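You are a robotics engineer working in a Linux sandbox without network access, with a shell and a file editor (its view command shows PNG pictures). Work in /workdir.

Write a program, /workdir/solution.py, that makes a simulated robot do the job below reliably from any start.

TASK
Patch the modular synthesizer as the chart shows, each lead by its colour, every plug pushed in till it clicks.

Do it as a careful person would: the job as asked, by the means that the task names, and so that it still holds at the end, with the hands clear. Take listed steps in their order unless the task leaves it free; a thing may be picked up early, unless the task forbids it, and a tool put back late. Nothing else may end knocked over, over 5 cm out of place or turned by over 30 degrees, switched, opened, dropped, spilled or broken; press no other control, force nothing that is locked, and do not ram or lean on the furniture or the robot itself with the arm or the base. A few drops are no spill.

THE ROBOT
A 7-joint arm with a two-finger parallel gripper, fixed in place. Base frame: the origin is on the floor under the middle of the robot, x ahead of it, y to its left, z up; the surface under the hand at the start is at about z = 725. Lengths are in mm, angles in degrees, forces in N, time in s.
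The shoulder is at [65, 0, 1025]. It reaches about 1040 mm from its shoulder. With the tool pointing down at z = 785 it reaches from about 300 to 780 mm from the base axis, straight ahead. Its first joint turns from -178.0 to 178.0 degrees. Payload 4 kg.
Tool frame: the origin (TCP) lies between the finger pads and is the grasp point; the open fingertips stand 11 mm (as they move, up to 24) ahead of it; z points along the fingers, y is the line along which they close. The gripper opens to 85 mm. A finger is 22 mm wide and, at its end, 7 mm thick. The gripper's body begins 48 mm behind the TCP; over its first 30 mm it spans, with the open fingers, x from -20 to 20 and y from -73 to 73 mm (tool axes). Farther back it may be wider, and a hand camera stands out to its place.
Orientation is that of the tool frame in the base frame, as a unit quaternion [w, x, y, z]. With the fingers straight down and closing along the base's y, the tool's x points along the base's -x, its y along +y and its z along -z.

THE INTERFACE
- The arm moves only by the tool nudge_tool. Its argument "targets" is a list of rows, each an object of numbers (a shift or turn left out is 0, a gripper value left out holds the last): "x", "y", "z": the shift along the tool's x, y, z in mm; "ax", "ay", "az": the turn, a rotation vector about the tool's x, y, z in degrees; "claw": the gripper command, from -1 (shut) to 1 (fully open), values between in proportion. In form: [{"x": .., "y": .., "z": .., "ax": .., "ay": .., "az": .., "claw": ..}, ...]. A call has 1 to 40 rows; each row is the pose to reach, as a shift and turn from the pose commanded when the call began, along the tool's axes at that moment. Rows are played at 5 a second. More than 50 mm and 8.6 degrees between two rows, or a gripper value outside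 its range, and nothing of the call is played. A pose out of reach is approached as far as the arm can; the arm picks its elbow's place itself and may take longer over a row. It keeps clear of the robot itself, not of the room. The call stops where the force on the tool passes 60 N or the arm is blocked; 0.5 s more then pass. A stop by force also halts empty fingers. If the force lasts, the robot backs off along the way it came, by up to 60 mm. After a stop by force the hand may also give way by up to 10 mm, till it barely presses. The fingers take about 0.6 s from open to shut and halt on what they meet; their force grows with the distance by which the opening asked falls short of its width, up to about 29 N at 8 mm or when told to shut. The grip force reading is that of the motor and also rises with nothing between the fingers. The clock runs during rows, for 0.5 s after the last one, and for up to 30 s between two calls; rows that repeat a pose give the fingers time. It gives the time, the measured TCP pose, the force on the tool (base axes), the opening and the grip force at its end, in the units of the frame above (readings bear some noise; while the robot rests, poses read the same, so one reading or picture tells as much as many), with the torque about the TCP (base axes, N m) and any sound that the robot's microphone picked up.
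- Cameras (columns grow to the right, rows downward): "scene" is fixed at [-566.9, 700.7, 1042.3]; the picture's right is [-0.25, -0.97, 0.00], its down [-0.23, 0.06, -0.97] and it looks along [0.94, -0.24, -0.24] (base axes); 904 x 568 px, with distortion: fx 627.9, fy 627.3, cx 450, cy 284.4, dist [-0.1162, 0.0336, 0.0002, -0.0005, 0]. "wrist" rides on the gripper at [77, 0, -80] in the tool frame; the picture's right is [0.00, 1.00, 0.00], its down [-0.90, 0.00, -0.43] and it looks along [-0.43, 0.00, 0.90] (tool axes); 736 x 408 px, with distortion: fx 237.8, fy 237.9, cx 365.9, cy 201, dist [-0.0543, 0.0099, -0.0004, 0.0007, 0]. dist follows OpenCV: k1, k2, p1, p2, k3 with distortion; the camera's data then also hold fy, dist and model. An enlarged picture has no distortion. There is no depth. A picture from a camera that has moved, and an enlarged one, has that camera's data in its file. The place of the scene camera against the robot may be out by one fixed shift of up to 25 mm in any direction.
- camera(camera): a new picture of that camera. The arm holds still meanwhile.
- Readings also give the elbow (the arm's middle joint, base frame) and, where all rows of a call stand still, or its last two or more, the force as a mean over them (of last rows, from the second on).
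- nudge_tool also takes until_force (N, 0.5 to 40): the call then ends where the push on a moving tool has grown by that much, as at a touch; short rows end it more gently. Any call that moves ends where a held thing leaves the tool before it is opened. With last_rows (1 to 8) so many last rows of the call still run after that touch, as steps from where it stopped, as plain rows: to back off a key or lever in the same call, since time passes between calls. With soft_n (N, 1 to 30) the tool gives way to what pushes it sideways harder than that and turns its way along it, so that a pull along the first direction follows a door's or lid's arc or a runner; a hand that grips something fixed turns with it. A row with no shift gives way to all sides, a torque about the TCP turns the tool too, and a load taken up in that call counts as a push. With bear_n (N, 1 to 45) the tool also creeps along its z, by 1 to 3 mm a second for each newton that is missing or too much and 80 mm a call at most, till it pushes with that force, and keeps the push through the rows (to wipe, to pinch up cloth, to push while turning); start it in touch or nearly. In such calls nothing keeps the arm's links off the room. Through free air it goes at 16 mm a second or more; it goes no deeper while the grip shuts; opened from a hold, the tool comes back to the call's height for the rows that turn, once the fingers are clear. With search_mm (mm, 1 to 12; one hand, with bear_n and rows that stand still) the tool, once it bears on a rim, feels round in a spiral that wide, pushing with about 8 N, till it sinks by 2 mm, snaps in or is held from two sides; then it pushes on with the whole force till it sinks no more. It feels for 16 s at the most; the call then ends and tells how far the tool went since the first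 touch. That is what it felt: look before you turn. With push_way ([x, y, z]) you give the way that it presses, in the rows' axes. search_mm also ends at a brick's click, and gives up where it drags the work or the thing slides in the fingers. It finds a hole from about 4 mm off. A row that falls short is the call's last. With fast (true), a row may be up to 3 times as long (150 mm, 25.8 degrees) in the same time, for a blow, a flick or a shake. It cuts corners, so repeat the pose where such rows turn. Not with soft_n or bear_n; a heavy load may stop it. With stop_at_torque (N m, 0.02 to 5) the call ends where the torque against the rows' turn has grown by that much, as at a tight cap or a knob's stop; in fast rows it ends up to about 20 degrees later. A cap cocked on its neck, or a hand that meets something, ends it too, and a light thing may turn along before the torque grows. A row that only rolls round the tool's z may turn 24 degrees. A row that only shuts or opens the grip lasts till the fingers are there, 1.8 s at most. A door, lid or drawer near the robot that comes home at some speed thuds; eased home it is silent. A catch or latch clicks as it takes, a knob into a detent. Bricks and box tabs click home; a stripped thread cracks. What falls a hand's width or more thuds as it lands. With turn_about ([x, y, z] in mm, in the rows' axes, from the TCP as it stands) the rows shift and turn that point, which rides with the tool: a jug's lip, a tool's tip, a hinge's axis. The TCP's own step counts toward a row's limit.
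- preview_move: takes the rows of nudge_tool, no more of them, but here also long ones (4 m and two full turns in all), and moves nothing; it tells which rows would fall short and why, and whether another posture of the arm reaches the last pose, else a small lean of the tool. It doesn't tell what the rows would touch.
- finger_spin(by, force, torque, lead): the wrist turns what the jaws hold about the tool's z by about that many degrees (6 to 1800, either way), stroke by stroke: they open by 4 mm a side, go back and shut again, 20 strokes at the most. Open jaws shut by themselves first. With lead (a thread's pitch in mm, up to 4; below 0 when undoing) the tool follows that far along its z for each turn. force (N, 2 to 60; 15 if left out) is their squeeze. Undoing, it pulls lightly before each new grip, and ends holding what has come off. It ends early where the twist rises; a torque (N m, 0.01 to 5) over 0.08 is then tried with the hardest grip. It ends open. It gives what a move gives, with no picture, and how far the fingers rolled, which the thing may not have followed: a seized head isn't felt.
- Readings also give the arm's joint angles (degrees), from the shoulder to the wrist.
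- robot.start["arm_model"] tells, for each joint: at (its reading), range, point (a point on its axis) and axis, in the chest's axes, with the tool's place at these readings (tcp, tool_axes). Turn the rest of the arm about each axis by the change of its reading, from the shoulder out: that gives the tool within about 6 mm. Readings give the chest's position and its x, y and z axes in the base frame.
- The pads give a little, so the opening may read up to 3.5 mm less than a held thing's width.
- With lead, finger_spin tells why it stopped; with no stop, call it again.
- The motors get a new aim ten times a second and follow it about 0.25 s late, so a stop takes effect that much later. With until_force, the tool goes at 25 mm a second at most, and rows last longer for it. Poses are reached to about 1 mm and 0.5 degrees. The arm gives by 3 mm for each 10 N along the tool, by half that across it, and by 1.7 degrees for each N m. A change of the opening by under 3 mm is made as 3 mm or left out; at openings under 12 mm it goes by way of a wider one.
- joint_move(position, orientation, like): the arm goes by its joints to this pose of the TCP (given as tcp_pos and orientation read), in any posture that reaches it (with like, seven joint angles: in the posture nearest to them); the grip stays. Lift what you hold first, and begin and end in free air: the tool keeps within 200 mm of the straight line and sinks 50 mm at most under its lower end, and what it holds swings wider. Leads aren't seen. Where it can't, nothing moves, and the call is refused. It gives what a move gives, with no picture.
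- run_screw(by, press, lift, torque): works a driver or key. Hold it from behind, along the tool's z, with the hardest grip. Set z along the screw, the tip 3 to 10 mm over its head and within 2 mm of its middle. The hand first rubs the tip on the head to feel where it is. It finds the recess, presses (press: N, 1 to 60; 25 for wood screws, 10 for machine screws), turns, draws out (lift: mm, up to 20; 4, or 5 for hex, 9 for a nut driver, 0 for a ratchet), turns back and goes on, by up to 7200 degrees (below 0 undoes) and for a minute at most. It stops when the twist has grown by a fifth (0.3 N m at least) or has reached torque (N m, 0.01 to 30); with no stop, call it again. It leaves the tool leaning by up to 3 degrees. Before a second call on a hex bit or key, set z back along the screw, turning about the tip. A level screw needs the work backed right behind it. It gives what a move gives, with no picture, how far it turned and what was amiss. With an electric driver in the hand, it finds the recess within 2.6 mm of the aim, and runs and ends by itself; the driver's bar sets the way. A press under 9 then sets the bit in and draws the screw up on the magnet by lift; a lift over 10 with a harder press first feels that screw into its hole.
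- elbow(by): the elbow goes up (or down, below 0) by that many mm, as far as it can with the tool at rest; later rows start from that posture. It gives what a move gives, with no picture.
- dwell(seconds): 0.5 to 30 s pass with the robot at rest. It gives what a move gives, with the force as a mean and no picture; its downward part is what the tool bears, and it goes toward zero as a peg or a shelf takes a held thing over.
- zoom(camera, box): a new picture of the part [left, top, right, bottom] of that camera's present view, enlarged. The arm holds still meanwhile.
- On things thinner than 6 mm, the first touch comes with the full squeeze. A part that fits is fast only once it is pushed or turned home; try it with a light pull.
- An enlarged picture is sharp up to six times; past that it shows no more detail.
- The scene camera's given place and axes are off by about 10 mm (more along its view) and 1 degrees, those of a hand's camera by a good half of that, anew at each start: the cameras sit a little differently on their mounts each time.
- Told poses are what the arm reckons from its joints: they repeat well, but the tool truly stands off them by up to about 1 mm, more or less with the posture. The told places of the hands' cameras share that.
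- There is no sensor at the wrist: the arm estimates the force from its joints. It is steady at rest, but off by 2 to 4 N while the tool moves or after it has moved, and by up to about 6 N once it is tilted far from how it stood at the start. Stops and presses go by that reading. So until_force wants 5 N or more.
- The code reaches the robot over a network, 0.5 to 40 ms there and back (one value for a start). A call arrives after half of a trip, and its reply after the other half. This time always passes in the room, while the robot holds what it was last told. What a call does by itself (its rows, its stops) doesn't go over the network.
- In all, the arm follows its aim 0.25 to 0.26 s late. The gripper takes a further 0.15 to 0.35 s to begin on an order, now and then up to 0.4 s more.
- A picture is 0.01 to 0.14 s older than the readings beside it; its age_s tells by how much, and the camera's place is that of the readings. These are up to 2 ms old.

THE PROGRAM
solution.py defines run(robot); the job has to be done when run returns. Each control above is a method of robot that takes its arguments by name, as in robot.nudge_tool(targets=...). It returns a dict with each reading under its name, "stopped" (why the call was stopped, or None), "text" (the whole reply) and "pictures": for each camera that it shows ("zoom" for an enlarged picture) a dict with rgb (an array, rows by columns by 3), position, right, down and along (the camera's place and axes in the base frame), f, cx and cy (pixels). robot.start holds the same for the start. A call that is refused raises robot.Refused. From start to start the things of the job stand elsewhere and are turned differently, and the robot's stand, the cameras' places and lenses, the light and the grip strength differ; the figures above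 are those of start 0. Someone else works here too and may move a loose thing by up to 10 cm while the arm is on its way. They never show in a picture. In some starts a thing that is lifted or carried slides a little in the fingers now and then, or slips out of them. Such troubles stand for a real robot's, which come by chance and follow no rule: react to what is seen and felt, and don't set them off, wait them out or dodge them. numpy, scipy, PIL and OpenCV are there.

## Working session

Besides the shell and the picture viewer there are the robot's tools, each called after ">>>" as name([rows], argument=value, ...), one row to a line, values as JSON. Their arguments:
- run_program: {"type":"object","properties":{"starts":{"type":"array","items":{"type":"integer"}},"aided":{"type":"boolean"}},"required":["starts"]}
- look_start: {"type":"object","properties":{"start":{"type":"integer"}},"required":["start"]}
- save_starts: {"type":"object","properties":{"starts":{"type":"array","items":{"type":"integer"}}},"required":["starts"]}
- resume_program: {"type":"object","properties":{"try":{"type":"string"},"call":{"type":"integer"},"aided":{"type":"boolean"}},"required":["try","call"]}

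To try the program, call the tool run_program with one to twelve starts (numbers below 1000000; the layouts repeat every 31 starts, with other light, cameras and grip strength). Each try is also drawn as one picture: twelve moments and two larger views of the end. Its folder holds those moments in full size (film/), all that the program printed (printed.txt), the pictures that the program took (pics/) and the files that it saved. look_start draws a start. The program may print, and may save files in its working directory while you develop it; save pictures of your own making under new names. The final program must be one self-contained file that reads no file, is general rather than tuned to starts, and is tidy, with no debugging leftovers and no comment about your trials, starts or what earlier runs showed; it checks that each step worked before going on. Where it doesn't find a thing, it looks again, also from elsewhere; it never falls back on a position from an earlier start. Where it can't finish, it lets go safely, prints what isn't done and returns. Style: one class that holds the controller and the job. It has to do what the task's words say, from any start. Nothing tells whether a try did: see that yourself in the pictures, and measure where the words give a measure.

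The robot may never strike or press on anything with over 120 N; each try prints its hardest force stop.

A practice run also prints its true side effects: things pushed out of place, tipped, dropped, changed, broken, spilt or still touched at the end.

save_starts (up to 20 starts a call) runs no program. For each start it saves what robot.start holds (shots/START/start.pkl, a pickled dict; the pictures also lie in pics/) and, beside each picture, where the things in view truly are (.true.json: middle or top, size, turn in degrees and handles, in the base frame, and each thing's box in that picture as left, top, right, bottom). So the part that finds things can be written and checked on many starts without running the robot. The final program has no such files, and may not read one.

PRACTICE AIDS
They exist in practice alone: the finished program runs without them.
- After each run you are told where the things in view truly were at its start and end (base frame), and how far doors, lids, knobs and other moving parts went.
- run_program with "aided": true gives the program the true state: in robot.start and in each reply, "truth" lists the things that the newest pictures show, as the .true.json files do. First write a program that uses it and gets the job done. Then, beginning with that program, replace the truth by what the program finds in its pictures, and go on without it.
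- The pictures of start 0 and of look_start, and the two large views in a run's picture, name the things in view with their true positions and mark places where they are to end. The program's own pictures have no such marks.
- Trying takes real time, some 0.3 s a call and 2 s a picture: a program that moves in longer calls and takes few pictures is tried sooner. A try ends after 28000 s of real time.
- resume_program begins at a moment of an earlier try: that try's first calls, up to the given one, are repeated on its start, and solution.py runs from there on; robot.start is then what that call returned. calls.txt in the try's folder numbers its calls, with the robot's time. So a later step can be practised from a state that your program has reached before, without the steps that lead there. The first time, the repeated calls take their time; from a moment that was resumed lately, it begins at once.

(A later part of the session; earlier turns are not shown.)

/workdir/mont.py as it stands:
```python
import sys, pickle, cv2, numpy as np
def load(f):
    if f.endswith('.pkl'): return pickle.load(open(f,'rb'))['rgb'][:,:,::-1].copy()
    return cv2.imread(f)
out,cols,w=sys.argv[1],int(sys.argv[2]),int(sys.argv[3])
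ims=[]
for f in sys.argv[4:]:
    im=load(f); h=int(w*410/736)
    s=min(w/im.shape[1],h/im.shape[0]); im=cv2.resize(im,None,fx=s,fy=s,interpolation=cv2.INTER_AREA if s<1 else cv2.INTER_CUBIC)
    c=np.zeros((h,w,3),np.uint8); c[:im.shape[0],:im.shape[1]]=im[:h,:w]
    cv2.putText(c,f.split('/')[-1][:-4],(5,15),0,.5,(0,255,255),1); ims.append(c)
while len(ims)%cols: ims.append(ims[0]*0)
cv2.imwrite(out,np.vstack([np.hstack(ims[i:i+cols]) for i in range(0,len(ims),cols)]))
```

```bash
cd /workdir; sed -n 1228,1264p core.py; cat exp.py | tail -90; cat devrun.py; cat sum.sh
```

```text
        return self.search_plug([view, first], plug['colour'], np.array([plug['middle'], along[likely.argmax()]]))

    def confirm(self, plug):
        """Looks at a plug from a second side, and places it by both pictures."""
        ray = unit(plug['views'][0]['eye'] - plug['middle'])
        if not self.look_at(plug['middle'], 250, lambda t, r: 3 * np.maximum(28 - between(t, ray), 0)
                            + 30 * np.abs(t @ plug['way'])):
            return False
        view = self.close_up(plug['middle'], 80)
        middle, way, match = self.cross_sights(plug, view)
        self.note('confirm', match, self.table_place(middle), way @ level_axes(self.yaw))
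        self.show('confirm_' + plug['colour'], view, [(match[0], middle, way)])
        if match.min() < 0.45 or self.in_a_jack(middle, way):
            return False
        plug.update(middle=middle, way=way, match=match.min(), views=[view, plug['views'][0]])
        return True

    def look_again(self, plug):
        """Places a plug anew by a picture from where the hand is; tells whether it still shows."""
        colour, view = plug['colour'], self.close_up(plug['middle'], 60)
        views = [view] + plug['views'][:2]
        middle, way, match = self.refit_plug(views, colour, plug['middle'], plug['way'], 1.)
        if match.min() < 0.58:
            middle, way, match = max((middle, way, match), self.cross_sights(plug, view), key=lambda fit: fit[2].min())
        lying = self.laid_flat(view, colour, middle, way)
        if norm(lying[0] - middle) < 2 and between(lying[1], way) < 5:
            middle, way = lying[:2]
        self.note('hover', match, lying[2], self.table_place(middle), way @ level_axes(self.yaw), self.joints())
        self.show('hover_' + colour, view, [(match[0], middle, way)])
        moved = self.examine(colour, plug['middle'], 40.) if match.min() < 0.5 else None
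        if moved and moved['match'] > match[0]:
            self.note('moved', moved['match'], self.table_place(moved['middle']), moved['way'] @ level_axes(self.yaw))
            plug.update(moved)
            return True
        plug.update(middle=middle, way=way, views=views)
        return match[0] > 0.45

from devrun import *
def retake(c,colour,angles):
    c.withdraw(); c.tried=[]
    keep=core.FROM_ABOVE; core.FROM_ABOVE=angles
    dp=c.direct_plans; c.direct_plans=lambda *a,**k: []
    held=c.pick_up(colour)
    del c.direct_plans; core.FROM_ABOVE=keep
    return held
def pivot(c,colour,held,opening,last=29):
    c.note('#### pivot',opening)
    if not c.lay_down(colour,held,True): return
    p,r=c.pose(); plug=c.as_laid(colour,held,(p,r)); way=plug['way']
    c.fingers(opening); c.note('light',c.reading['opening'],c.reading['finger_force'],c.reading['t'])
    c.aim=c.pose(); held=c.look_at_held(colour,held)[0]
    a0=np.degrees(np.arctan2(np.sin(np.arccos(r[:,2]@way)),r[:,2]@way))
    corner=p+r@[-11,0,24]; corner[2]=c.on_table([0,0,.8])[2]
    angles=np.linspace(a0,last,int((a0-last)/5)+2)[1:]
    poses=[]
    for a in angles:
        R=c.holding(c.in_hand(a),corner,frame(way,UP))[1]; P=corner-R@[-11,0,24]
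        P[2]+=max(0,corner[2]-(P+R@[11,0,24])[2]); poses.append((P,R))
    for i in range(0,len(poses),4):
        c.move(*poses[i:i+4],settle=1,until_force=16); c.note('pitched',angles[:i+4][-1],c.force(),c.reading['opening'])
        held=c.look_at_held(colour,held)[0]
    c.fingers(0); c.note('shut',c.reading['opening']); c.shift(50*UP)
    held=c.look_at_held(colour,held)[0]; c.note('RESULT',c.fit_for_jack(held))
    c.lay_down(colour,held)
def pivots(c,colour,tests):
    c.among_cables=True; c.opening=12; c.overview=pickle.load(open('/workdir/runs/019_start44/d/0075_survey_white.pkl','rb'))['view']
    held=c.look_at_held(colour,c.in_hand(105))[0]
    for k,(angles,opening) in enumerate(tests):
        if k: held=retake(c,colour,angles)
        if held and c.holds(): pivot(c,colour,held,opening)
import sys, os, time, pickle, traceback
import numpy as np, cv2
import core
from core import *
core.TIME_LIMIT=2000.
def fmt(x):
    if isinstance(x,(float,np.floating)): return '%.2f'%x
    if isinstance(x,np.ndarray):
        if x.ndim==0: return fmt(float(x))
        if x.ndim>1: return '['+' '.join(fmt(a) for a in x)+']'
        m=np.abs(x).max(initial=0); f='%.0f' if len(x)==7 else '%.2f' if m<=1.5 else '%.1f'
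        return '['+' '.join(f%a for a in x)+']'
    if isinstance(x,(list,tuple)): return '('+' '.join(fmt(a) for a in x)+')'
    return str(x)
def overlay(c,view,plugs=(),marks=(),dots=()):
    im=view['rgb'][:,:,::-1].copy()
    for m in dots: cv2.circle(im,tuple(int(round(a)) for a in project(view,m)),2,(255,0,255),-1)
    for m,mid,way in plugs:
        pts,_,_=c.outline(mid[None],way[None],view['eye'])
        for x,y in project(view,pts[0]): cv2.circle(im,(int(x*8),int(y*8)),8,(255,0,255),-1,cv2.LINE_AA,3)
        x,y=project(view,mid); cv2.putText(im,'%.2f'%m,(int(x)+40,int(y)),0,.6,(255,255,0),2)
    for m in marks:
        x,y=project(view,m); cv2.circle(im,(int(x),int(y)),14,(255,0,255),1)
    return im
class Counter:
    def __init__(s,r): s.r=r; s.n=0; s.start=r.start; s.Refused=r.Refused; s.trace=open('trace.pkl','wb')
    def __getattr__(s,k):
        f=getattr(s.r,k)
        def g(**kw):
            s.n+=1; out=f(**kw)
            if k in('nudge_tool','elbow','joint_move','preview_move'):
                pickle.dump((s.n,k,kw,{a:b for a,b in out.items() if a!='pictures'}),s.trace); s.trace.flush()
            return out
        return g
STATE=('origin','yaw','mount_error','chart','patch','plugged','loose','opening','aim','tried','unclicked','tether','face','slack','among_cables','pushed_again','trail','snags')
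class Dev(Patcher):
    def __init__(s,robot):
        s.log=open('log.txt','w'); s.k=0; os.makedirs('d',exist_ok=True); s.t0=time.time()
        super().__init__(Counter(robot))
    def state(s): return {k:getattr(s,k) for k in STATE if hasattr(s,k)}
    def note(s,*w):
        print('%d'%s.robot.n,*[fmt(x) for x in w],file=s.log,flush=True)
        if w[0]=='=====': pickle.dump(s.state(),open('d/state%d.pkl'%s.robot.n,'wb'))
    def show(s,name,view,plugs=(),marks=(),dots=()):
        if view is None:
            sc=s.make_view(s.first['pictures']['scene'] if hasattr(s,'first') else s.robot.start['pictures']['scene'],False)
            x,y=project(sc,s.on_table([0,-40,80])); h=sc['f']*330/norm(s.origin-sc['eye'])
            box=[int(max(0,x-h)),int(max(0,y-h*.6)),int(min(904,x+h)),int(min(568,y+h*.6))]
            view=s.make_view(s.ask('zoom',camera='scene',box=box)['pictures']['zoom'],False)
        n='d/%04d_%s'%(s.robot.n,name)
        cv2.imwrite(n+'.jpg',overlay(s,view,plugs,marks,dots))
        pickle.dump(dict(view={k:v for k,v in view.items() if k in('rgb','f','fy','cx','cy','dist','told','eye','axes','pose','opening')},plugs=list(plugs),pose=s.pose(),state=s.state()),open(n+'.pkl','wb'))
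def run(robot):
    job=None
    if robot.start['t']>0:
        import json,exp
        job=json.load(open('/workdir/resume.json')); now=robot.start
        robot.start=first=pickle.load(open('/workdir/shots/%d/start.pkl'%(job['start']%31),'rb')) if 'first' not in job else pickle.load(open(job['first'],'rb'))
    else: pickle.dump(robot.start,open('start.pkl','wb'))
    c=Dev(robot)
    if job:
        d=pickle.load(open(job['state'],'rb'))
        for k,v in d.get('state',d).items(): setattr(c,k,v)
        c.first=first; c.reading=now; c.robot.n=job['call']
        if job.get('stopped'): c.aim=c.pose()
        if 'tcp_pos' not in now or job.get('dwell'): c.reading=robot.dwell(seconds=0.5)
    try: getattr(exp,job['f'])(c,*job.get('args',[])) if job else c.run()
    except Exception:
        traceback.print_exc(file=c.log); print(traceback.format_exc()[-600:])
    print('t %.0f real %.0f cpu %.0f calls %d'%(c.reading['t'],time.time()-c.t0,time.process_time(),c.robot.n)); c.log.close()
class Fake:
    Refused=Exception
    def __init__(s,n=0): s.start=pickle.load(open('/workdir/shots/%d/start.pkl'%n,'rb'))
def offline(f=None,n=0,verbose=True):
    c=Patcher(Fake(n))
    if verbose: c.note=lambda *w: print(*[fmt(x) for x in w])
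    if f is None: return c
    d=pickle.load(open(f,'rb'))
    for k,v in d.get('state',d).items(): setattr(c,k,v)
    return c,d
#!/bin/bash
# one line per attempt
python - "$@" <<'P'
import sys,re
for run in sys.argv[1:]:
    out=[];print('##',run)
    for l in open(f'/workdir/runs/{run}/log.txt'):
        w=l.split()
        if len(w)<2: continue
        k=w[1]
        if k=='=====': out.append(f"{w[0]} {w[2][:3]}{'2' if l.count('(')==2 else '1'} t{float(w[-1]):.0f}:"); continue
        if not out: continue
        t={'in':lambda:'s%d'%len(re.findall('True|False',l)),'confirm':lambda:'c','plan':lambda:'P'+w[3],'moved':lambda:'mv','shut':lambda:'sh%.0f'%float(w[2]),'CABLE':lambda:'CAB','pinched':lambda:'pin%.0f'%float(w[2]),'HELD':lambda:'SNAG' if w[3]=='True' else 'h','FOLLOW':lambda:'F(%s)'%' '.join(w[2:]).replace(' 0.00]',']').replace(' 0.0]',']'),'NO':lambda:'NOWAY','no':lambda:'noon','seat':lambda:'I',
           'REGRIP':lambda:'RG'+('-' if w[2] in('None','False') else ''),'skimmed':lambda:'sk'+w[2],'carry':lambda:'>'+w[2][1]+w[3][0],'touch':lambda:'t','push':lambda:'p','regripped':lambda:'R','INSERTED':lambda:'OK','UNCLICKED':lambda:'UNCLICKED','NOT':lambda:'NOENT','UNWIND':lambda:'UNW',
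           'HEARD':lambda:'' if 'snap' in l else '!'+'_'.join(w[2:5]),'move':lambda:'' if 'as much as' in l else 'STOP','preview':lambda:'x','rehearsal':lambda:'y','REPAIR':lambda:'REPAIR','laid':lambda:'' if w[2]=='True' else 'laid-'}.get(k)
        if t and t(): out[-1]+=' '+t()
    for o in out: print(re.sub(r'( \S+)(?:\1(?= |$))+',lambda m:m.group(1)+'*%d'%(len(m.group(0))//len(m.group(1))),o)[:210])
P
```

```bash
cd /workdir; tail -40 runs/020_start44/log.txt | cut -c1-220; tail -20 runs/020_start44/printed.txt; cat resume.json
```

```text
133 light 13.20 0.60 205.50
134 held 0.71 tip [27.1 2.1 23.0] angle 81.29 4.30 was [26.4 0.3 18.8] 89.96
135 pitched 71.20 [2.7 -0.7 0.3] 13.20
136 held 0.61 tip [25.0 3.1 34.4] angle 60.66 5.78 was [27.1 2.1 23.0] 81.29
137 pitched 52.45 [3.2 -1.2 0.6] 13.20
138 held 0.77 tip [17.3 7.0 46.0] angle 37.70 11.80 was [25.0 3.1 34.4] 60.66
139 pitched 33.69 [3.8 -1.5 -1.1] 13.20
140 held 0.74 tip [9.8 9.0 49.8] angle 23.95 14.58 was [17.3 7.0 46.0] 37.70
141 pitched 29.00 [3.6 -0.8 -1.2] 13.20
142 held 0.83 tip [8.2 9.3 49.9] angle 22.57 15.00 was [9.8 9.0 49.8] 23.95
143 shut 12.30
145 held 0.74 tip [8.7 5.5 52.2] angle 23.02 9.03 was [8.2 9.3 49.9] 22.57
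145 RESULT True
146 elbow [98 72 44 81 6 76 -128] [84 66 17 80 27 81 -146] 2.20 1.03
146    to table 66.09 [-241.1 -19.4 22.9] [0.73 0.68 -0.00] False
151 laid True [-224.8 0.1 10.7] [3.0 -0.9 -2.2]
158 went [48 23 -0 98 4 49 -18] [34 24 -20 97 16 50 -28] 263.80
160 in sight white (0.62 0.40 0.36 0.32 0.32 0.30) ((0.80 True [-213.7 -43.6 5.8] [0.94 0.34 0.00]))
160 costs (270) (1)
160    to table 44.92 [-224.4 -0.3 26.0] [0.73 0.68 0.00] False
162 plan 136.27 90 [47 48 0 93 -0 39 -115] None
164 hover [0.71 0.80] 0.71 [-214.0 -43.9 5.9] [0.94 0.34 0.00] [50 43 5 91 -4 46 -111]
166    move ended stopped in row 9: the force on the tool changed by as much as was asked; the commanded pos 0.00 [2.0 -1.0 1.3] [49 47 4 92 -4 41 -112]
166 at grasp [-0.6 1.8 10.7] [2.0 -1.0 1.3]
170 at grasp [-0.57 -0.06 0.32] [1.40 -0.20 0.50]
172 skimmed 90 [0.24 -0.08 0.62] [0.80 0.10 0.20]
173 straddling [0.21] [0.69] [9.1 -4.2 0.3] 10.27
175 skimmed 90 [-0.55 -0.11 -0.48] [1.10 0.90 0.40]
176 straddling [0.33] [0.60] [3.6 -4.2 -0.5] 7.16
178 skimmed 90 [-0.12 0.08 0.37] [1.7 0.0 1.9]
179 shut 18.00 42.10
186 went [50 20 0 101 5 48 -20] [36 22 -19 101 15 49 -29] 308.40
188 in sight white (0.60 0.36 0.36 0.35 0.32 0.32) ((0.81 True [-211.4 -29.4 5.9] [0.82 0.57 0.00]))
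188 costs (187.19) (0.17)
188    to table 34.43 [-232.1 -7.5 28.3] [0.73 0.68 0.00] False
190 plan 143.38 60 [63 58 0 79 31 61 -135] None
192 hover [0.84 0.83] 0.79 [-211.5 -29.4 6.2] [0.82 0.57 0.00] [70 54 12 77 20 65 -126]
194 at grasp [-0.21 -0.20 0.66] [2.4 -0.3 0.8]
195 straddling [0.80] [0.80] [-0.22 0.17 -0.45] 2.88
196 shut 4.80 38.10
t 324 real 437 cpu 24 calls 197
{"start":44,"call":86,"state":"/workdir/runs/019_start44/d/state72.pkl","first":"/workdir/runs/019_start44/start.pkl","stopped":true,"f":"pivots","args":["white",[[[105],11],[[90],12.6],[[90],11.5],[[60],11]]]}
```

```bash
cd /workdir; cat tf.py | head -30; python tf.py 020_start44 176 197 2>&1 | cut -c1-260; sed -n 1264,1282p core.py; ls runs/020_start44/d | tail -30
```

```text
import pickle,glob,re,sys
from devrun import *
run,a,b=sys.argv[1],int(sys.argv[2]),int(sys.argv[3])
st=sorted(glob.glob(f'runs/{run}/d/state*.pkl'))[0]
c=Patcher(type('F',(),dict(start=pickle.load(open(f'runs/{run}/start.pkl','rb')))))
for k,v in pickle.load(open(st,'rb')).items(): setattr(c,k,v)
f=open(f'runs/{run}/trace.pkl','rb')
while 1:
    try: n,k,kw,o=pickle.load(f)
    except EOFError: break
    if 'joint angles' not in o or not a<=n<=b: continue
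    c.reading=o; p,r=c.pose(); L=level_axes(c.yaw)
    print(n,k[:5],len(kw.get('targets',[])),kw.get('until_force',''),'t%.0f'%o['t'],fmt(np.round(c.table_place(p))),'z',fmt(r[:,2]@L),'x',fmt(r[:,0]@L),'F',fmt(np.round(c.force()@L)),'o%.0f'%o['opening'],o.get('heard') or '',str(o['stopped'] or '')[8:50])
Traceback (most recent call last):
  File "/workdir/tf.py", line 4, in <module>
    st=sorted(glob.glob(f'runs/{run}/d/state*.pkl'))[0]
       ~~~~~~~~~~~~~~~~~~~~~~~~~~~~~~~~~~~~~~~~~~~~~^^^
IndexError: list index out of range

    def has_moved(self, plug):
        """Whether a plug between the open fingers clearly isn't where it was; if so, it is placed anew."""
        colour, view = plug['colour'], self.close_up(plug['middle'], 55)
        kept = self.refit_plug([view], colour, plug['middle'], plug['way'], 0.3)
        middle, way, match = self.refit_plug([view], colour, plug['middle'], plug['way'], 3.) if kept[2][0] < 0.6 else kept
        self.note('straddling', kept[2], match, (middle - plug['middle']) @ self.aim[1], between(way, plug['way']))
        self.show('straddle_' + colour, view, [(match[0], middle, way)])
        if match[0] < max(kept[2][0] + 0.08, 0.55):
            return False
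        shift, swing = (middle - plug['middle']) @ self.aim[1], (way - plug['way']) @ self.aim[1]
        moved = norm(shift * [1, 0.6, 1]) > 3 or norm(swing * [1, 0.6, 1]) > 0.21
        plug.update(middle=middle, way=way, views=[view])
        return moved

    def trace_cable(self, views, colour, start, way, length):
        """Points along a cable from start on, 8 mm apart, and how clearly two of the pictures show each of them."""
        ridges = []
        for view in views:
0134_held_white.jpg
0134_held_white.pkl
0136_held_white.jpg
0136_held_white.pkl
0138_held_white.jpg
0138_held_white.pkl
0140_held_white.jpg
0140_held_white.pkl
0142_held_white.jpg
0142_held_white.pkl
0145_held_white.jpg
0145_held_white.pkl
0159_survey_white.jpg
0159_survey_white.pkl
0160_examine_white.jpg
0160_examine_white.pkl
0164_hover_white.jpg
0164_hover_white.pkl
0173_straddle_white.jpg
0173_straddle_white.pkl
0176_straddle_white.jpg
0176_straddle_white.pkl
0187_survey_white.jpg
0187_survey_white.pkl
0188_examine_white.jpg
0188_examine_white.pkl
0192_hover_white.jpg
0192_hover_white.pkl
0195_straddle_white.jpg
0195_straddle_white.pkl
```

```bash
cd /workdir; ./sum.sh 019_start31 019_start40 019_start41 019_start43
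```

```text
## 019_start31
36 gre1 t43: s2 P90 sh12 RG sk30 sh12 >11 t*2 p*3 OK
87 gre2 t118: s0*9 CAB P65 pin2 h*2 SNAG h*2 SNAG laid- y*2 F(0.92 [-0.21 0.28] 0.00)
169 gre2 t252: s0*9 CAB P65 pin3 h SNAG h SNAG laid- F(0.92 [-0.16 0.18] 0.00)
243 gre2 t357: s0*9 CAB P65 pin2 h SNAG RG- F(0.92 [0.02 -0.94] 0.50)
311 gre2 t468: s0*9 CAB P65 pin2 RG-
367 gre2 t559: s1 P35 sh12 RG sk30 sh0 y*2
406 gre2 t631: s1 c s0*8 CAB P65 pin3 h SNAG h SNAG laid- F(0.92 [-0.12 0.11] 0.00)
487 gre2 t748: s0*9 CAB P65 pin3 h SNAG h*2 !pop RG- F(0.93 [-0.13 0.12] 0.00) I*14
572 ora1 t888: s2 P45 sh12 >50 t p*2 OK
605 ora2 t948: s1 CAB P65 pin2 RG sk30 sh0 y*2
647 ora2 t1021: s1 P40 mv sh12 >42 t p*4 OK
683 red1 t1090: s1 P90 sk90*3 sh17
712 red1 t1133: s2 P90 sk90*3 sh18
742 red1 t1175: s2 P90 sk90*2 sh18
770 red1 t1217: s1 P30 sh10 h STOP SNAG y*8 F(0.80 [0.56 0.18] 0.00)
798 red1 t1257: y*3 s1 P30 sh12 >21 t p*3 OK y*8
836 red2 t1327: y*7 s1 y P75 sh12 RG sk30 sh12 RG sk30*2 sh12 RG sk30*2 y sk30
904 red2 t1474: s1 P90 sh12 RG sk30 y sk30 y*2
935 red2 t1539: s1 P30 sh12 >40 t p*3 OK
969 whi1 t1606: s1 P30 sh12 >00 t p*3 OK
1008 whi2 t1666: s1 c P30 sh12 >10 t p*3 OK
1048 pur1 t1737: y*6 s2 y c P90 sh12 RG sk35 sh12 >32 t p*2 OK
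1098 pur2 t1849: s0*2 s1 c P75 sh12 RG sk30 sh12 >41 t p*4 OK
1158 blu1 t1957: s2 P90 sh12 RG sk35 sh12 >31 t p*3 OK
## 019_start40
36 red1 t45: s2 P40 sh12 >40 t p*4 OK
69 red2 t92: s1 P90 sh12 RG sk30 y sk45 y
101 red2 t163: s1 P105 sh12 RG sk30*3 sh12 >21 t p*3 OK
157 ora1 t268: s2 P90 sh12 RG sk40 sk45 sh12 RG sk30 sh4 RG sk30 sh12 >50 t p*3 OK
233 ora2 t415: s1 c P75 sh12 RG sk45 sh12 >42 t p*3 OK
283 whi1 t511: s2 P30 sh12 >00 t p*3 OK
318 whi2 t571: s1 c P35 mv sh3 RG sk90 sh0
354 whi2 t638: y*5 s1 P45 sh12 y noon RG sk30 sh0
407 whi2 t725: y*4 s1 P105 sh12 RG y sk35
437 whi2 t790: s1 P90 sh12 RG sk30 sk40 sh0
470 whi2 t844: s1 P90 sh12 RG sk35 sh0
500 whi2 t892: s1 P120 sh12 RG sk35 y*5
528 whi2 t948: s1 c P40 sh12 y RG sk30 sk35 sh0
595 pur1 t1054: y*5 s0 y*8 s0 s2 c P45 sh12 >41 t p*4 OK
643 pur2 t1141: s1 CAB P115 pin3 h SNAG h SNAG laid- F(0.83 [-0.11 -0.09] 0.00)
695 pur2 t1233: s1 c P40 sh12 >32 t p*3 OK
730 blu1 t1295: s2 P35 sh12 >51 t p*3 OK
766 blu2 t1366: s0*3 s1 P90 sh12 RG y sk30
805 blu2 t1438: s1 P90 sh12 RG sk40 sh12 >31 t p*3 OK
852 yel1 t1536: s2 P35 sh12 >20 t p*3 OK
886 yel2 t1599: s0 s1 c P40 sh12 >12 t p*3 OK
926 gre1 t1663: s2 c P35 sh12 >30 t p*3 OK
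964 gre2 t1736: s1 c s1 c P45 sh3 h SNAG h laid- F(0.72 [0.16 0.02] 0.00)
1017 gre2 t1826: s1 c P75 sh12 h SNAG RG sk30 sh2 h SNAG h SNAG laid- F(0.73 [0.20 0.36] 0.00)
1088 gre2 t1966: s1 c P90 sh12 RG sk30*2 sk40 sh12 RG sk35 sh12 noon laid- y
## 019_start41
36 ora1 t45: s2 P90 sh12 RG sk35 y sk35
64 ora1 t79: s2 P90 sh12 RG y sk30
89 ora1 t109: s2 P75 sh12 RG y sk35
114 ora1 t140: s2 P30 sh12 >50 t p*3 OK y*2
145 ora2 t180: s1 P40 sh12 >42 t p*3 OK
180 red1 t239: s2 P105 sh12 RG sk30*2 sh12 >40 t p*5 OK
236 red2 t343: s1 P90 sh12 RG sk30 sk40 sk45 sh12 RG sk30*2 sk40 sh12 RG sk35*2 sh6
317 red2 t519: s1 c P105 sh12 RG sk30 sk45 sk60 sh12 RG sk40 sh4 RG sk40*3 sh12
397 red2 t677: s1 c P35 sh3 RG sk30 sk40 sk45 sh7 RG sk30 sh12 >21 t*3 p*7 R p*2 OK
489 whi1 t844: s2 P30 sh12 >00 t p*3 OK y*3
524 whi2 t902: s1 c P30 sh12 >10 t p*3 OK y*3
559 gre1 t960: s2 P90 sh12 laid-
584 gre1 t1006: s1 P90 sk90 sh12 RG sk35 sh3 RG sk30 sh3 RG sk30 sh12 >30 t p*3 OK y*3
663 gre2 t1162: s0*9 CAB P115 pin0
714 gre2 t1224: s0*8 STOP y CAB P65 pin2 RG- F(0.79 [0.27 0.29] 0.00)
777 gre2 t1333: s0 s1 P90 sh12 RG sk30 sh7 y*2 RG sk30 sh12 >11 t p*2 OK
848 blu1 t1498: s2 P90 sh12 RG sk30
877 blu1 t1556: s1 P30 sk30 sh6 RG sk30 sh12 >51 t p*3 OK
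930 blu2 t1648: s0*3 s1 c P30 sh12 >31 t p*5 R p*3 OK y*6
992 pur1 t1747: s1 P75 sh0
1012 pur1 t1779: s2 CAB P65 pin3 RG sk35 sh12 >32 t p*5 OK STOP h STOP h STOP SNAG F(0.74 [-0.05 0.27] 0.00)
1086 pur2 t1927: s0 s1 c P75 sh12 RG sk30 sk45 sh12 RG sk30 sh12 y >41 t p*4 OK
## 019_start43
39 ora1 t50: s2 P40 sh12 >50 t p*5 R p*3 OK
85 ora2 t117: s1 P105 sh12 RG sk30 sh12 >42 t p*3 OK
131 red1 t209: s2 P90 sh12 RG sk30 sh12 >21 t p*3 OK
181 red2 t303: s1 c P35 sh12 >40 t p*3 OK y
219 yel1 t374: s2 P35 sh12 >20 t p*4 OK y*2
255 yel2 t437: s0 s1 c P30 sh12 >12 t p*3 OK
297 whi1 t500: s2 P35 sh12 >00 t p*7 R p*6 OK
345 whi2 t578: s1 P105 sh12 RG sk35 sh0 y
378 whi2 t644: s1 P40 sh12 RG sk30 sh0 y*2
409 whi2 t697: s1 P40 sh12 RG sk35 sh0 y
439 whi2 t748: s1 P90 sh12 RG sk30 sk45
472 whi2 t812: s1 P90 sh12 RG sk30 sk35 sk40 sh12 RG sk35 sh4 RG- y
528 whi2 t917: s1 c P75 sk75 sh12 RG sk40*2 sh12 >10 t p*4 OK y*3
587 gre1 t1018: s1 c P90 mv sh12 RG sk40 sh12 >30 t p*3 OK y
638 gre2 t1107: s0 s1 CAB P65 pin0
673 gre2 t1158: s1 y CAB P65 pin2
699 gre2 t1200: s1 CAB P65 pin0
725 gre2 t1246: s1 CAB P65 pin0
752 gre2 t1296: s1 c s1 c s0 s1 c CAB P90 pin0
796 gre2 t1352: s0 s1 c s1 c s1 c s0*3 s1 c s0*2 P35 mv CAB P65 pin0
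878 gre2 t1466: s0 s1 c s0*3 s1 c s0*2 CAB P90 pin0
933 blu1 t1544: s2 P40 sh12 >51 t p*5 OK
970 blu2 t1619: s1 c P40 sh12 >31 t p*6 R p*3 OK y*3
1018 pur1 t1701: y*4 s2 c CAB P115 pin6 RG sk35 sh12 >32 t p*5 R p*3 OK
1097 pur2 t1843: s1 c P75 sh12 RG sk30 sh7 RG sk75 sh12 RG sk30 sh12 >41 t p*3 OK
1175 gre2 t1991: s0*4 s1 c s1 c s0*2 P35 mv P120
```

```bash
cd /workdir; cp runs/019_start44/d/state72.pkl runs/020_start44/d/state0.pkl; cp runs/019_start44/start.pkl runs/020_start44/ 2>/dev/null; python tf.py 020_start44 86 197 2>&1 | cut -c1-200 | awk '{print}' | grep -E 'force|passed|blocked|^1(7|8|9)' | head -40; cat runs/020_start44/printed.txt | tail; python mont.py m.jpg 3 600 runs/020_start44/d/01{42,45,73,76,92,95}*.jpg
```

```text
166 nudge 9 12 t276 [-215.0 -42.0 36.0] z [0.00 -0.00 -1.00] x [0.94 0.34 0.00] F [1.0 2.0 1.0] o22  in row 9: the force on the tool changed by
170 nudge 8 12 t281 [-243.0 -54.0 25.0] z [0.00 -0.00 -1.00] x [0.94 0.34 0.00] F [0.00 1.00 0.00] o22  
172 nudge 5 16 t284 [-214.0 -44.0 26.0] z [0.00 -0.00 -1.00] x [0.94 0.34 0.00] F [-0.00 1.00 0.00] o22  
175 nudge 4 16 t285 [-207.0 -37.0 24.0] z [-0.02 -0.01 -1.00] x [0.87 0.50 -0.02] F [-1.00 1.00 0.00] o22  
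178 nudge 4 16 t287 [-206.0 -32.0 25.0] z [-0.00 -0.00 -1.00] x [0.80 0.61 -0.00] F [0.0 2.0 2.0] o22  
179 nudge 1  t293 [-206.0 -32.0 25.0] z [-0.00 0.00 -1.00] x [0.80 0.61 -0.00] F [-0.0 2.0 2.0] o18  
180 nudge 1  t294 [-206.0 -32.0 26.0] z [-0.01 -0.00 -1.00] x [0.80 0.60 -0.01] F [0.0 2.0 2.0] o22  
181 nudge 4 8 t296 [-206.0 -31.0 55.0] z [-0.01 -0.00 -1.00] x [0.80 0.60 -0.01] F [1.00 1.00 -0.00] o22  
183 nudge 21 8 t303 [-205.0 -31.0 239.0] z [-0.01 -0.00 -1.00] x [0.80 0.61 -0.01] F [-1.0 2.0 1.0] o22  
184 nudge 4 8 t305 [-206.0 -30.0 265.0] z [-0.01 -0.00 -1.00] x [0.80 0.61 -0.01] F [0.00 1.00 -0.00] o22  
186 nudge 13  t308 [-189.0 -74.0 227.0] z [-0.10 0.17 -0.98] x [-0.50 0.85 0.20] F [0.0 2.0 -0.0] o22  
190 nudge 19  t316 [-232.0 -43.0 79.0] z [0.42 0.28 -0.86] x [0.71 0.49 0.50] F [1.0 2.0 0.0] o22  
193 nudge 3 8 t317 [-229.0 -41.0 65.0] z [0.41 0.28 -0.86] x [0.71 0.49 0.50] F [0.00 1.00 1.00] o22  
194 nudge 9 12 t320 [-221.0 -36.0 28.0] z [0.41 0.28 -0.86] x [0.71 0.49 0.50] F [0.0 2.0 1.0] o22  
196 nudge 1  t321 [-224.0 -27.0 37.0] z [0.40 0.30 -0.87] x [0.72 0.48 0.50] F [1.0 2.0 -1.0] o5  in row 1: the force on the tool passed its
197 nudge 6 8 t324 [-224.0 -27.0 87.0] z [0.40 0.30 -0.86] x [0.72 0.48 0.50] F [1.0 2.0 -2.0] o5  
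t 324 real 437 cpu 24 calls 197
```

View /workdir/m.jpg

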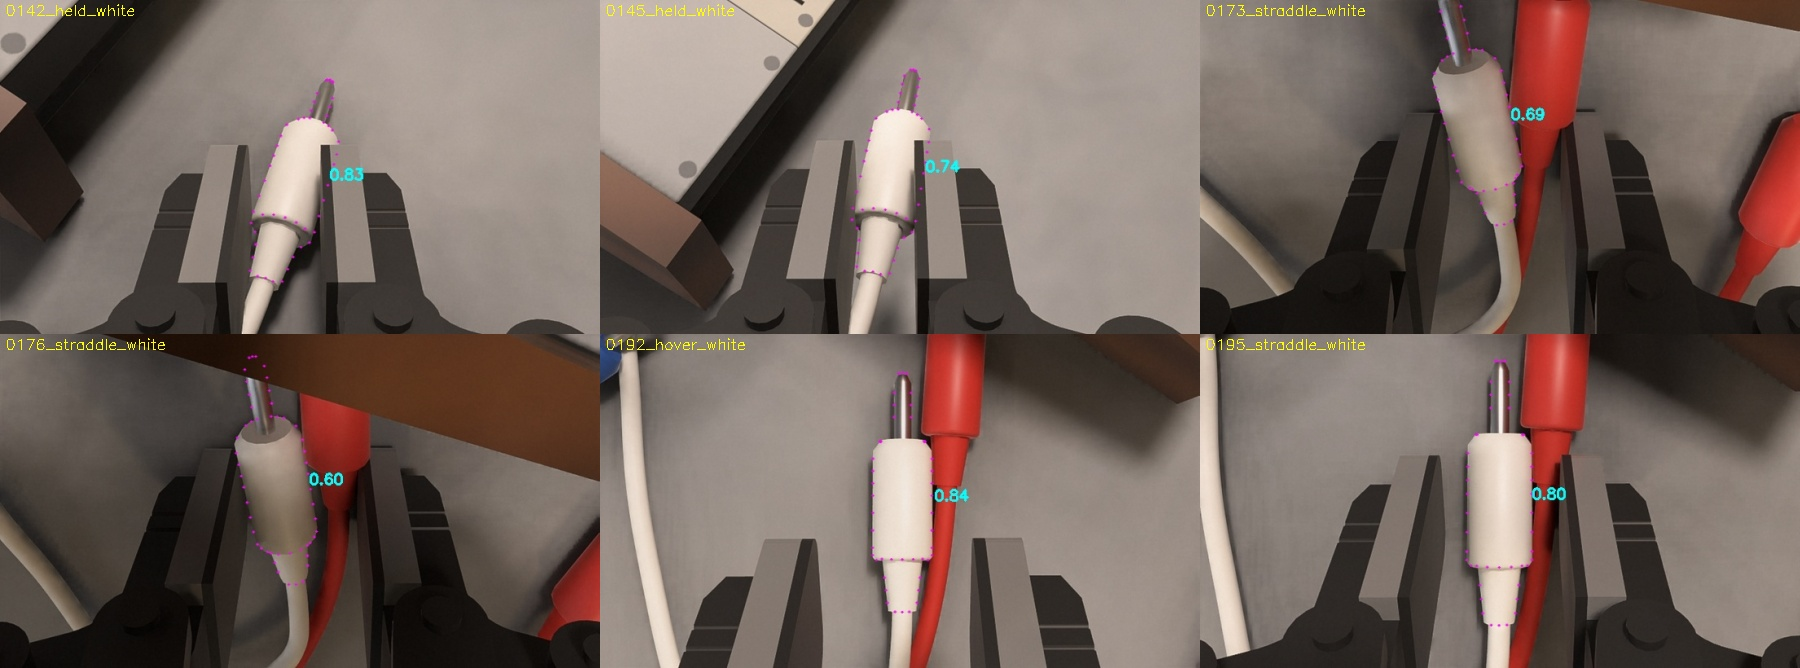

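```bash
cd /workdir; ls runs/019_start43/d/*.jpg | awk -F/ '{print $NF}' | awk '$1>"0636" && $1<"0935"' | tr '\n' ' '; sed -n '/^638 =====/,/^796 =====/p' runs/019_start43/log.txt | grep -v went | cut -c1-330
```

```text
0638_scene.jpg 0641_survey_green.jpg 0642_examine_green.jpg 0643_examine_green.jpg 0644_examine_green.jpg 0645_examine_green.jpg 0648_survey_green.jpg 0649_examine_green.jpg 0659_cable_0.jpg 0659_cable_1.jpg 0659_cable_2.jpg 0673_scene.jpg 0676_survey_green.jpg 0677_examine_green.jpg 0687_cable_0.jpg 0687_cable_1.jpg 0687_cable_2.jpg 0699_scene.jpg 0702_survey_green.jpg 0703_examine_green.jpg 0713_cable_0.jpg 0713_cable_1.jpg 0713_cable_2.jpg 0725_scene.jpg 0728_survey_green.jpg 0729_examine_green.jpg 0740_cable_0.jpg 0740_cable_1.jpg 0740_cable_2.jpg 0752_scene.jpg 0755_survey_green.jpg 0756_examine_green.jpg 0759_confirm_green.jpg 0762_survey_green.jpg 0763_examine_green.jpg 0766_confirm_green.jpg 0769_survey_green.jpg 0772_survey_green.jpg 0773_examine_green.jpg 0776_confirm_green.jpg 0785_cable_0.jpg 0785_cable_1.jpg 0785_cable_2.jpg 0796_scene.jpg 0799_survey_green.jpg 0800_examine_green.jpg 0801_examine_green.jpg 0804_survey_green.jpg 0805_examine_green.jpg 0808_confirm_green.jpg 0811_survey_green.jpg 0812_examine_green.jpg 0813_examine_green.jpg 0816_confirm_green.jpg 0819_survey_green.jpg 0820_examine_green.jpg 0823_confirm_green.jpg 0826_survey_green.jpg 0829_survey_green.jpg 0830_examine_green.jpg 0831_examine_green.jpg 0834_survey_green.jpg 0837_survey_green.jpg 0838_examine_green.jpg 0841_confirm_green.jpg 0844_survey_green.jpg 0847_survey_green.jpg 0852_hover_green.jpg 0853_examine_green.jpg 0867_cable_0.jpg 0867_cable_1.jpg 0867_cable_2.jpg 0878_scene.jpg 0881_survey_green.jpg 0882_examine_green.jpg 0885_survey_green.jpg 0886_examine_green.jpg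 0889_confirm_green.jpg 0892_survey_green.jpg 0895_survey_green.jpg 0898_survey_green.jpg 0899_examine_green.jpg 0902_survey_green.jpg 0903_examine_green.jpg 0906_confirm_green.jpg 0909_survey_green.jpg 0912_survey_green.jpg 0921_cable_0.jpg 0921_cable_1.jpg 0921_cable_2.jpg 0933_scene.jpg 638 ===== green ((1 1)) 1107.00
645 in sight green (0.48 0.41 0.39 0.30) ()
645 costs () ()
649 in sight green (0.65 0.37 0.36) ((0.74 True [128.3 -67.8 6.1] [1.00 -0.02 0.00]))
649 costs (170.00) (0.00)
659 CABLE [0.51 0.48 0.68 0.70 0.70 0.69 0.71 0.73 0.72 0.74 0.69 0.73 0.62 0.73 0.73 0.74 0.71 0.64 0.66] [[108.2 -67.2 8.1] [88.6 -71.1 20.9] [67.1 -74.7 30.9] [48.1 -78.2 45.0] [30.6 -84.8 59.8] [11.6 -92.7 72.2] [-2.1 -103.7 88.3]]
659    to table 86.46 [-44.7 -181.8 27.1] [0.83 0.56 -0.00] False
660 elbow [34 -47 122 134 -3 18 83] [60 -32 163 133 -56 37 139] 5.70 0.46
664 elbow [-7 50 84 129 -81 70 5] [-39 24 27 128 -63 29 -11] 2.70 0.42
664 plan 61.45 65 [-55 31 -0 128 -73 13 -4] None
667 at grasp [0.26 -0.22 -0.53] [-2.0 -0.2 -0.6]
668 pinched 0.00
673 ===== green ((1 1)) 1158.10
677 in sight green (0.55 0.47 0.45) ((0.68 True [128.9 -66.1 6.0] [1.00 -0.08 0.00]))
677 costs (170.00) (0.00)
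680    rehearsal failed 15 0
687 CABLE [0.70 0.62 0.70 0.70 0.71 0.71 0.73 0.72 0.72 0.73 0.69 0.70 0.63 0.70 0.73 0.74 0.69 0.71 0.68] [[107.2 -62.7 8.0] [87.0 -65.5 20.5] [65.1 -68.1 30.0] [45.0 -71.4 42.7] [24.7 -76.8 54.1] [5.4 -83.5 66.6] [-13.8 -94.4 75.7]]
687    to table 87.68 [99.6 -153.4 26.9] [1.00 0.08 0.00] False
690 plan 66.39 65 [-55 36 0 119 -35 17 -49] None
693 at grasp [-0.56 0.04 0.23] [-0.60 0.40 -1.40]
694 pinched 1.50
699 ===== green ((1 1)) 1199.70
703 in sight green (0.65 0.38 0.34) ((0.70 True [128.8 -65.0 6.0] [0.99 -0.13 0.00]))
703 costs (170.00) (0.00)
713 CABLE [0.69 0.64 0.68 0.69 0.70 0.72 0.72 0.72 0.70 0.70 0.73 0.72 0.74 0.74 0.74 0.72 0.69 0.64 0.00] [[107.3 -60.4 8.0] [85.2 -60.7 17.3] [64.0 -63.7 28.0] [43.4 -67.0 39.8] [22.4 -71.5 50.3] [2.7 -78.5 62.0] [-13.5 -90.3 75.0]]
713    to table 87.33 [-47.2 -180.8 26.9] [0.83 0.56 -0.00] False
716 plan 55.71 65 [-50 33 -0 127 -81 7 -3] None
719 at grasp [0.20 -0.24 -0.37] [-0.9 -0.7 -2.4]
720 pinched 0.00
725 ===== green ((1 1)) 1245.80
729 in sight green (0.62 0.39 0.37) ((0.70 True [125.4 -64.0 6.0] [0.99 -0.11 0.00]))
729 costs (170.00) (0.00)
737 elbow [-66 39 49 133 -75 72 155] [-91 32 13 132 -70 50 147] 2.00 1.00
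740 CABLE [0.68 0.69 0.69 0.70 0.71 0.71 0.72 0.72 0.71 0.72 0.72 0.73 0.63 0.74 0.72 0.72 0.65 0.64 0.73] [[103.8 -59.9 8.0] [82.2 -61.5 18.0] [61.0 -64.4 28.6] [39.0 -66.0 38.0] [18.1 -71.1 48.6] [-1.8 -78.2 59.7] [-20.1 -89.2 70.3]]
740    to table 70.27 [98.2 -154.1 26.9] [1.00 0.08 -0.00] False
743 plan 55.73 65 [-49 36 -0 134 7 -17 -102] None
746 at grasp [0.26 -0.69 1.24] [-1.4 0.8 3.2]
747 pinched 0.00
752 ===== green ((1 1)) 1295.80
756 in sight green (0.61 0.39 0.34) ((0.51 False [131.3 -63.9 34.4] [0.20 0.06 -0.98]))
756 costs (170.00) (0.00)
759 confirm [0.10 0.51] [128.3 -64.5 38.3] [0.64 -0.05 -0.76]
763 in sight green (0.69 0.56 0.47) ((0.65 False [126.6 -64.3 17.4] [0.72 0.05 -0.69]))
763 costs (115.95) (0.00)
766 confirm [0.18 0.64] [127.0 -65.3 20.1] [0.67 0.08 -0.74]
769 in sight green () ()
769 costs () ()
773 in sight green (0.62 0.32) ((0.62 False [117.6 -64.4 27.1] [0.90 -0.07 -0.43]))
773 costs (94.78) (0.00)
776 confirm [0.52 0.81] [124.7 -61.7 8.4] [0.95 -0.10 -0.29]
785 CABLE [0.54 0.61 0.61 0.00 -0.00 0.70 0.70 0.72 0.72 0.70 0.70 0.69 0.73 0.67 0.67 0.71 0.73 0.73 0.71] [[100.1 -59.5 17.1] [77.7 -60.0 25.7] [54.5 -60.3 31.2] [32.3 -65.0 38.8] [11.3 -70.2 49.1] [-9.1 -76.6 59.5] [-26.5 -89.5 69.8]]
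785    to table 82.11 [69.6 -148.4 25.9] [1.00 0.08 0.00] False
787 plan 55.29 90 [-65 40 -0 122 -76 32 5] None
790 at grasp [-0.76 -0.04 0.23] [-1.00 0.80 -0.80]
791 pinched 0.00
796 ===== green ((1 1)) 1352.40
```

```bash
cd /workdir; d=runs/019_start43/d; python mont.py m.jpg 3 620 $d/0638_scene.jpg $d/0648_survey_green.jpg $d/0649_examine_green.jpg $d/0659_cable_0.jpg $d/0659_cable_1.jpg $d/0659_cable_2.jpg $d/0766_confirm_green.jpg $d/0776_confirm_green.jpg $d/0852_hover_green.jpg
```

```text
(no output)
```

View /workdir/m.jpg

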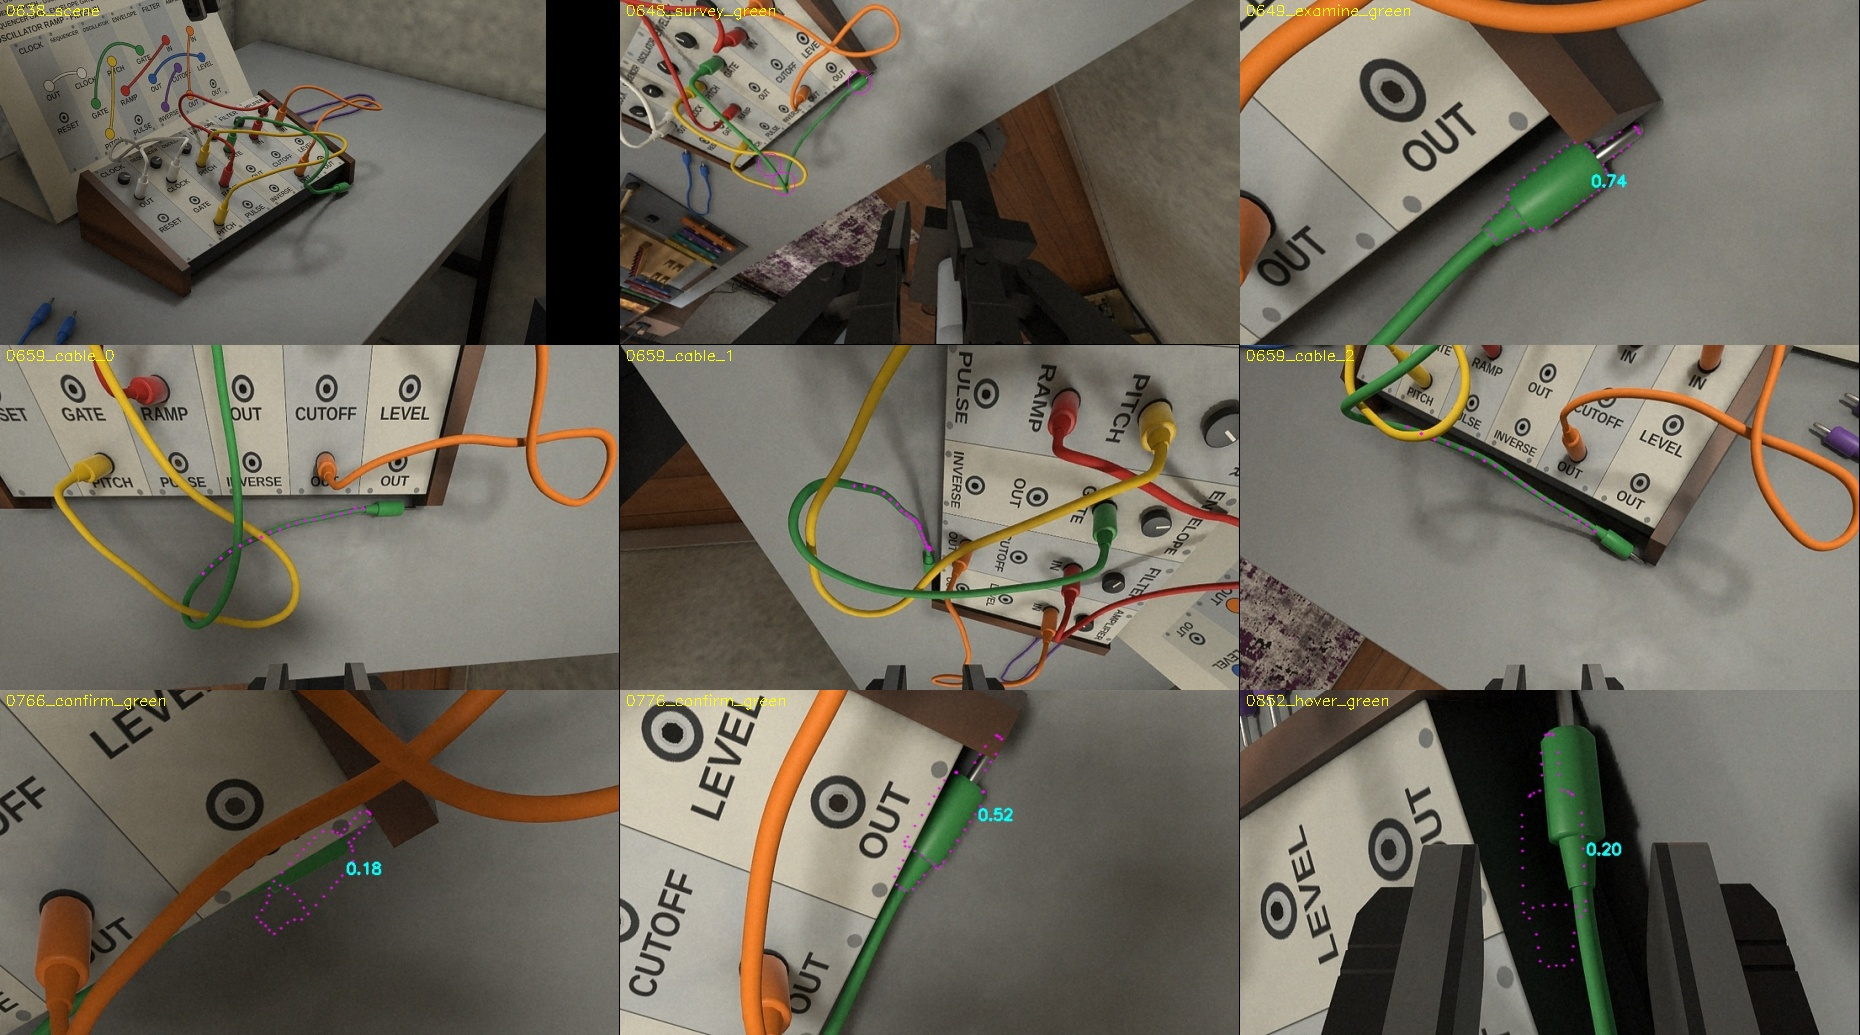

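```bash
cd /workdir; for r in runs/01[6-9]_start*; do echo -n "$(basename $r): "; grep -hE '^[0-9]+ (pinched|shut) ' $r/log.txt | awk '$3<9{printf "%s%s ", substr($2,1,1), $3} $3>=9&&$3<13.5{s+=$3;n++;f+=$4} END{if(n)printf "| plug %.1f F%.0f\n", s/n, f/n; else print ""}'; done 2>/dev/null | cut -c1-200
```

```text
016_start1: p2.70 p2.70 s0.00 p3.20 p2.70 s3.50 s3.50 | plug 11.8 F29
016_start10: p6.00 s2.80 s4.00 s3.20 s2.40 | plug 12.0 F38
016_start11: s0.00 p2.90 s0.00 | plug 12.0 F36
016_start14: p2.70 p2.40 | plug 11.9 F36
016_start15: s0.80 s0.00 s0.00 s2.80 s3.50 s0.00 s0.00 | plug 11.9 F38
016_start2: s0.00 s0.00 | plug 12.0 F31
016_start21: s0.00 p6.00 s0.00 s0.00 | plug 12.0 F28
016_start3: p2.30 s0.00 s6.80 s6.80 s0.00 s0.00 s0.00 s0.00 s0.00 s0.00 s0.00 s2.30 s0.00 p1.60 s0.00 s0.00 | plug 11.9 F40
016_start4: p1.60 s6.40 s6.00 s0.00 s0.00 s0.00 s0.00 p2.80 s2.40 | plug 11.9 F35
016_start5: p2.00 s0.00 s0.00 | plug 11.8 F38
016_start6: p2.90 p7.30 p3.50 | plug 12.0 F35
016_start8: s0.00 s0.00 s0.00 s0.00 p2.40 s0.00 | plug 12.0 F43
017_start2: 
018_start2: 
019_start31: p2.30 p2.60 p2.30 p2.30 s0.00 p3.30 p2.60 p2.30 s0.00 | plug 11.8 F42
019_start32: s2.80 p3.60 s6.00 p4.00 | plug 11.9 F32
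019_start33: s3.60 s0.00 p2.90 s0.00 | plug 12.0 F27
019_start34: | plug 11.9 F28
019_start37: p2.90 s3.20 s0.00 s2.90 p2.90 s7.20 s5.20 | plug 11.9 F30
019_start38: s0.00 p2.20 s3.00 p0.00 s1.90 s3.70 p3.30 p2.20 s0.00 | plug 11.8 F39
019_start39: s6.40 s6.70 p2.60 | plug 12.1 F35
019_start40: s3.60 s3.30 s0.00 s0.00 s0.00 s0.00 s0.00 p3.30 s2.60 s2.30 | plug 11.9 F28
019_start41: s5.50 s3.60 s2.90 s6.70 s3.10 s2.90 p0.00 p2.40 s7.20 s6.00 s0.00 p2.90 | plug 11.9 F39
019_start42: s0.00 s6.70 s6.40 s0.00 p6.10 | plug 11.9 F42
019_start43: s0.00 s0.00 s0.00 s3.70 p0.00 p1.50 p0.00 p0.00 p0.00 p0.00 p0.00 p5.90 s6.70 | plug 11.7 F29
019_start44: | plug 12.0 F42
```

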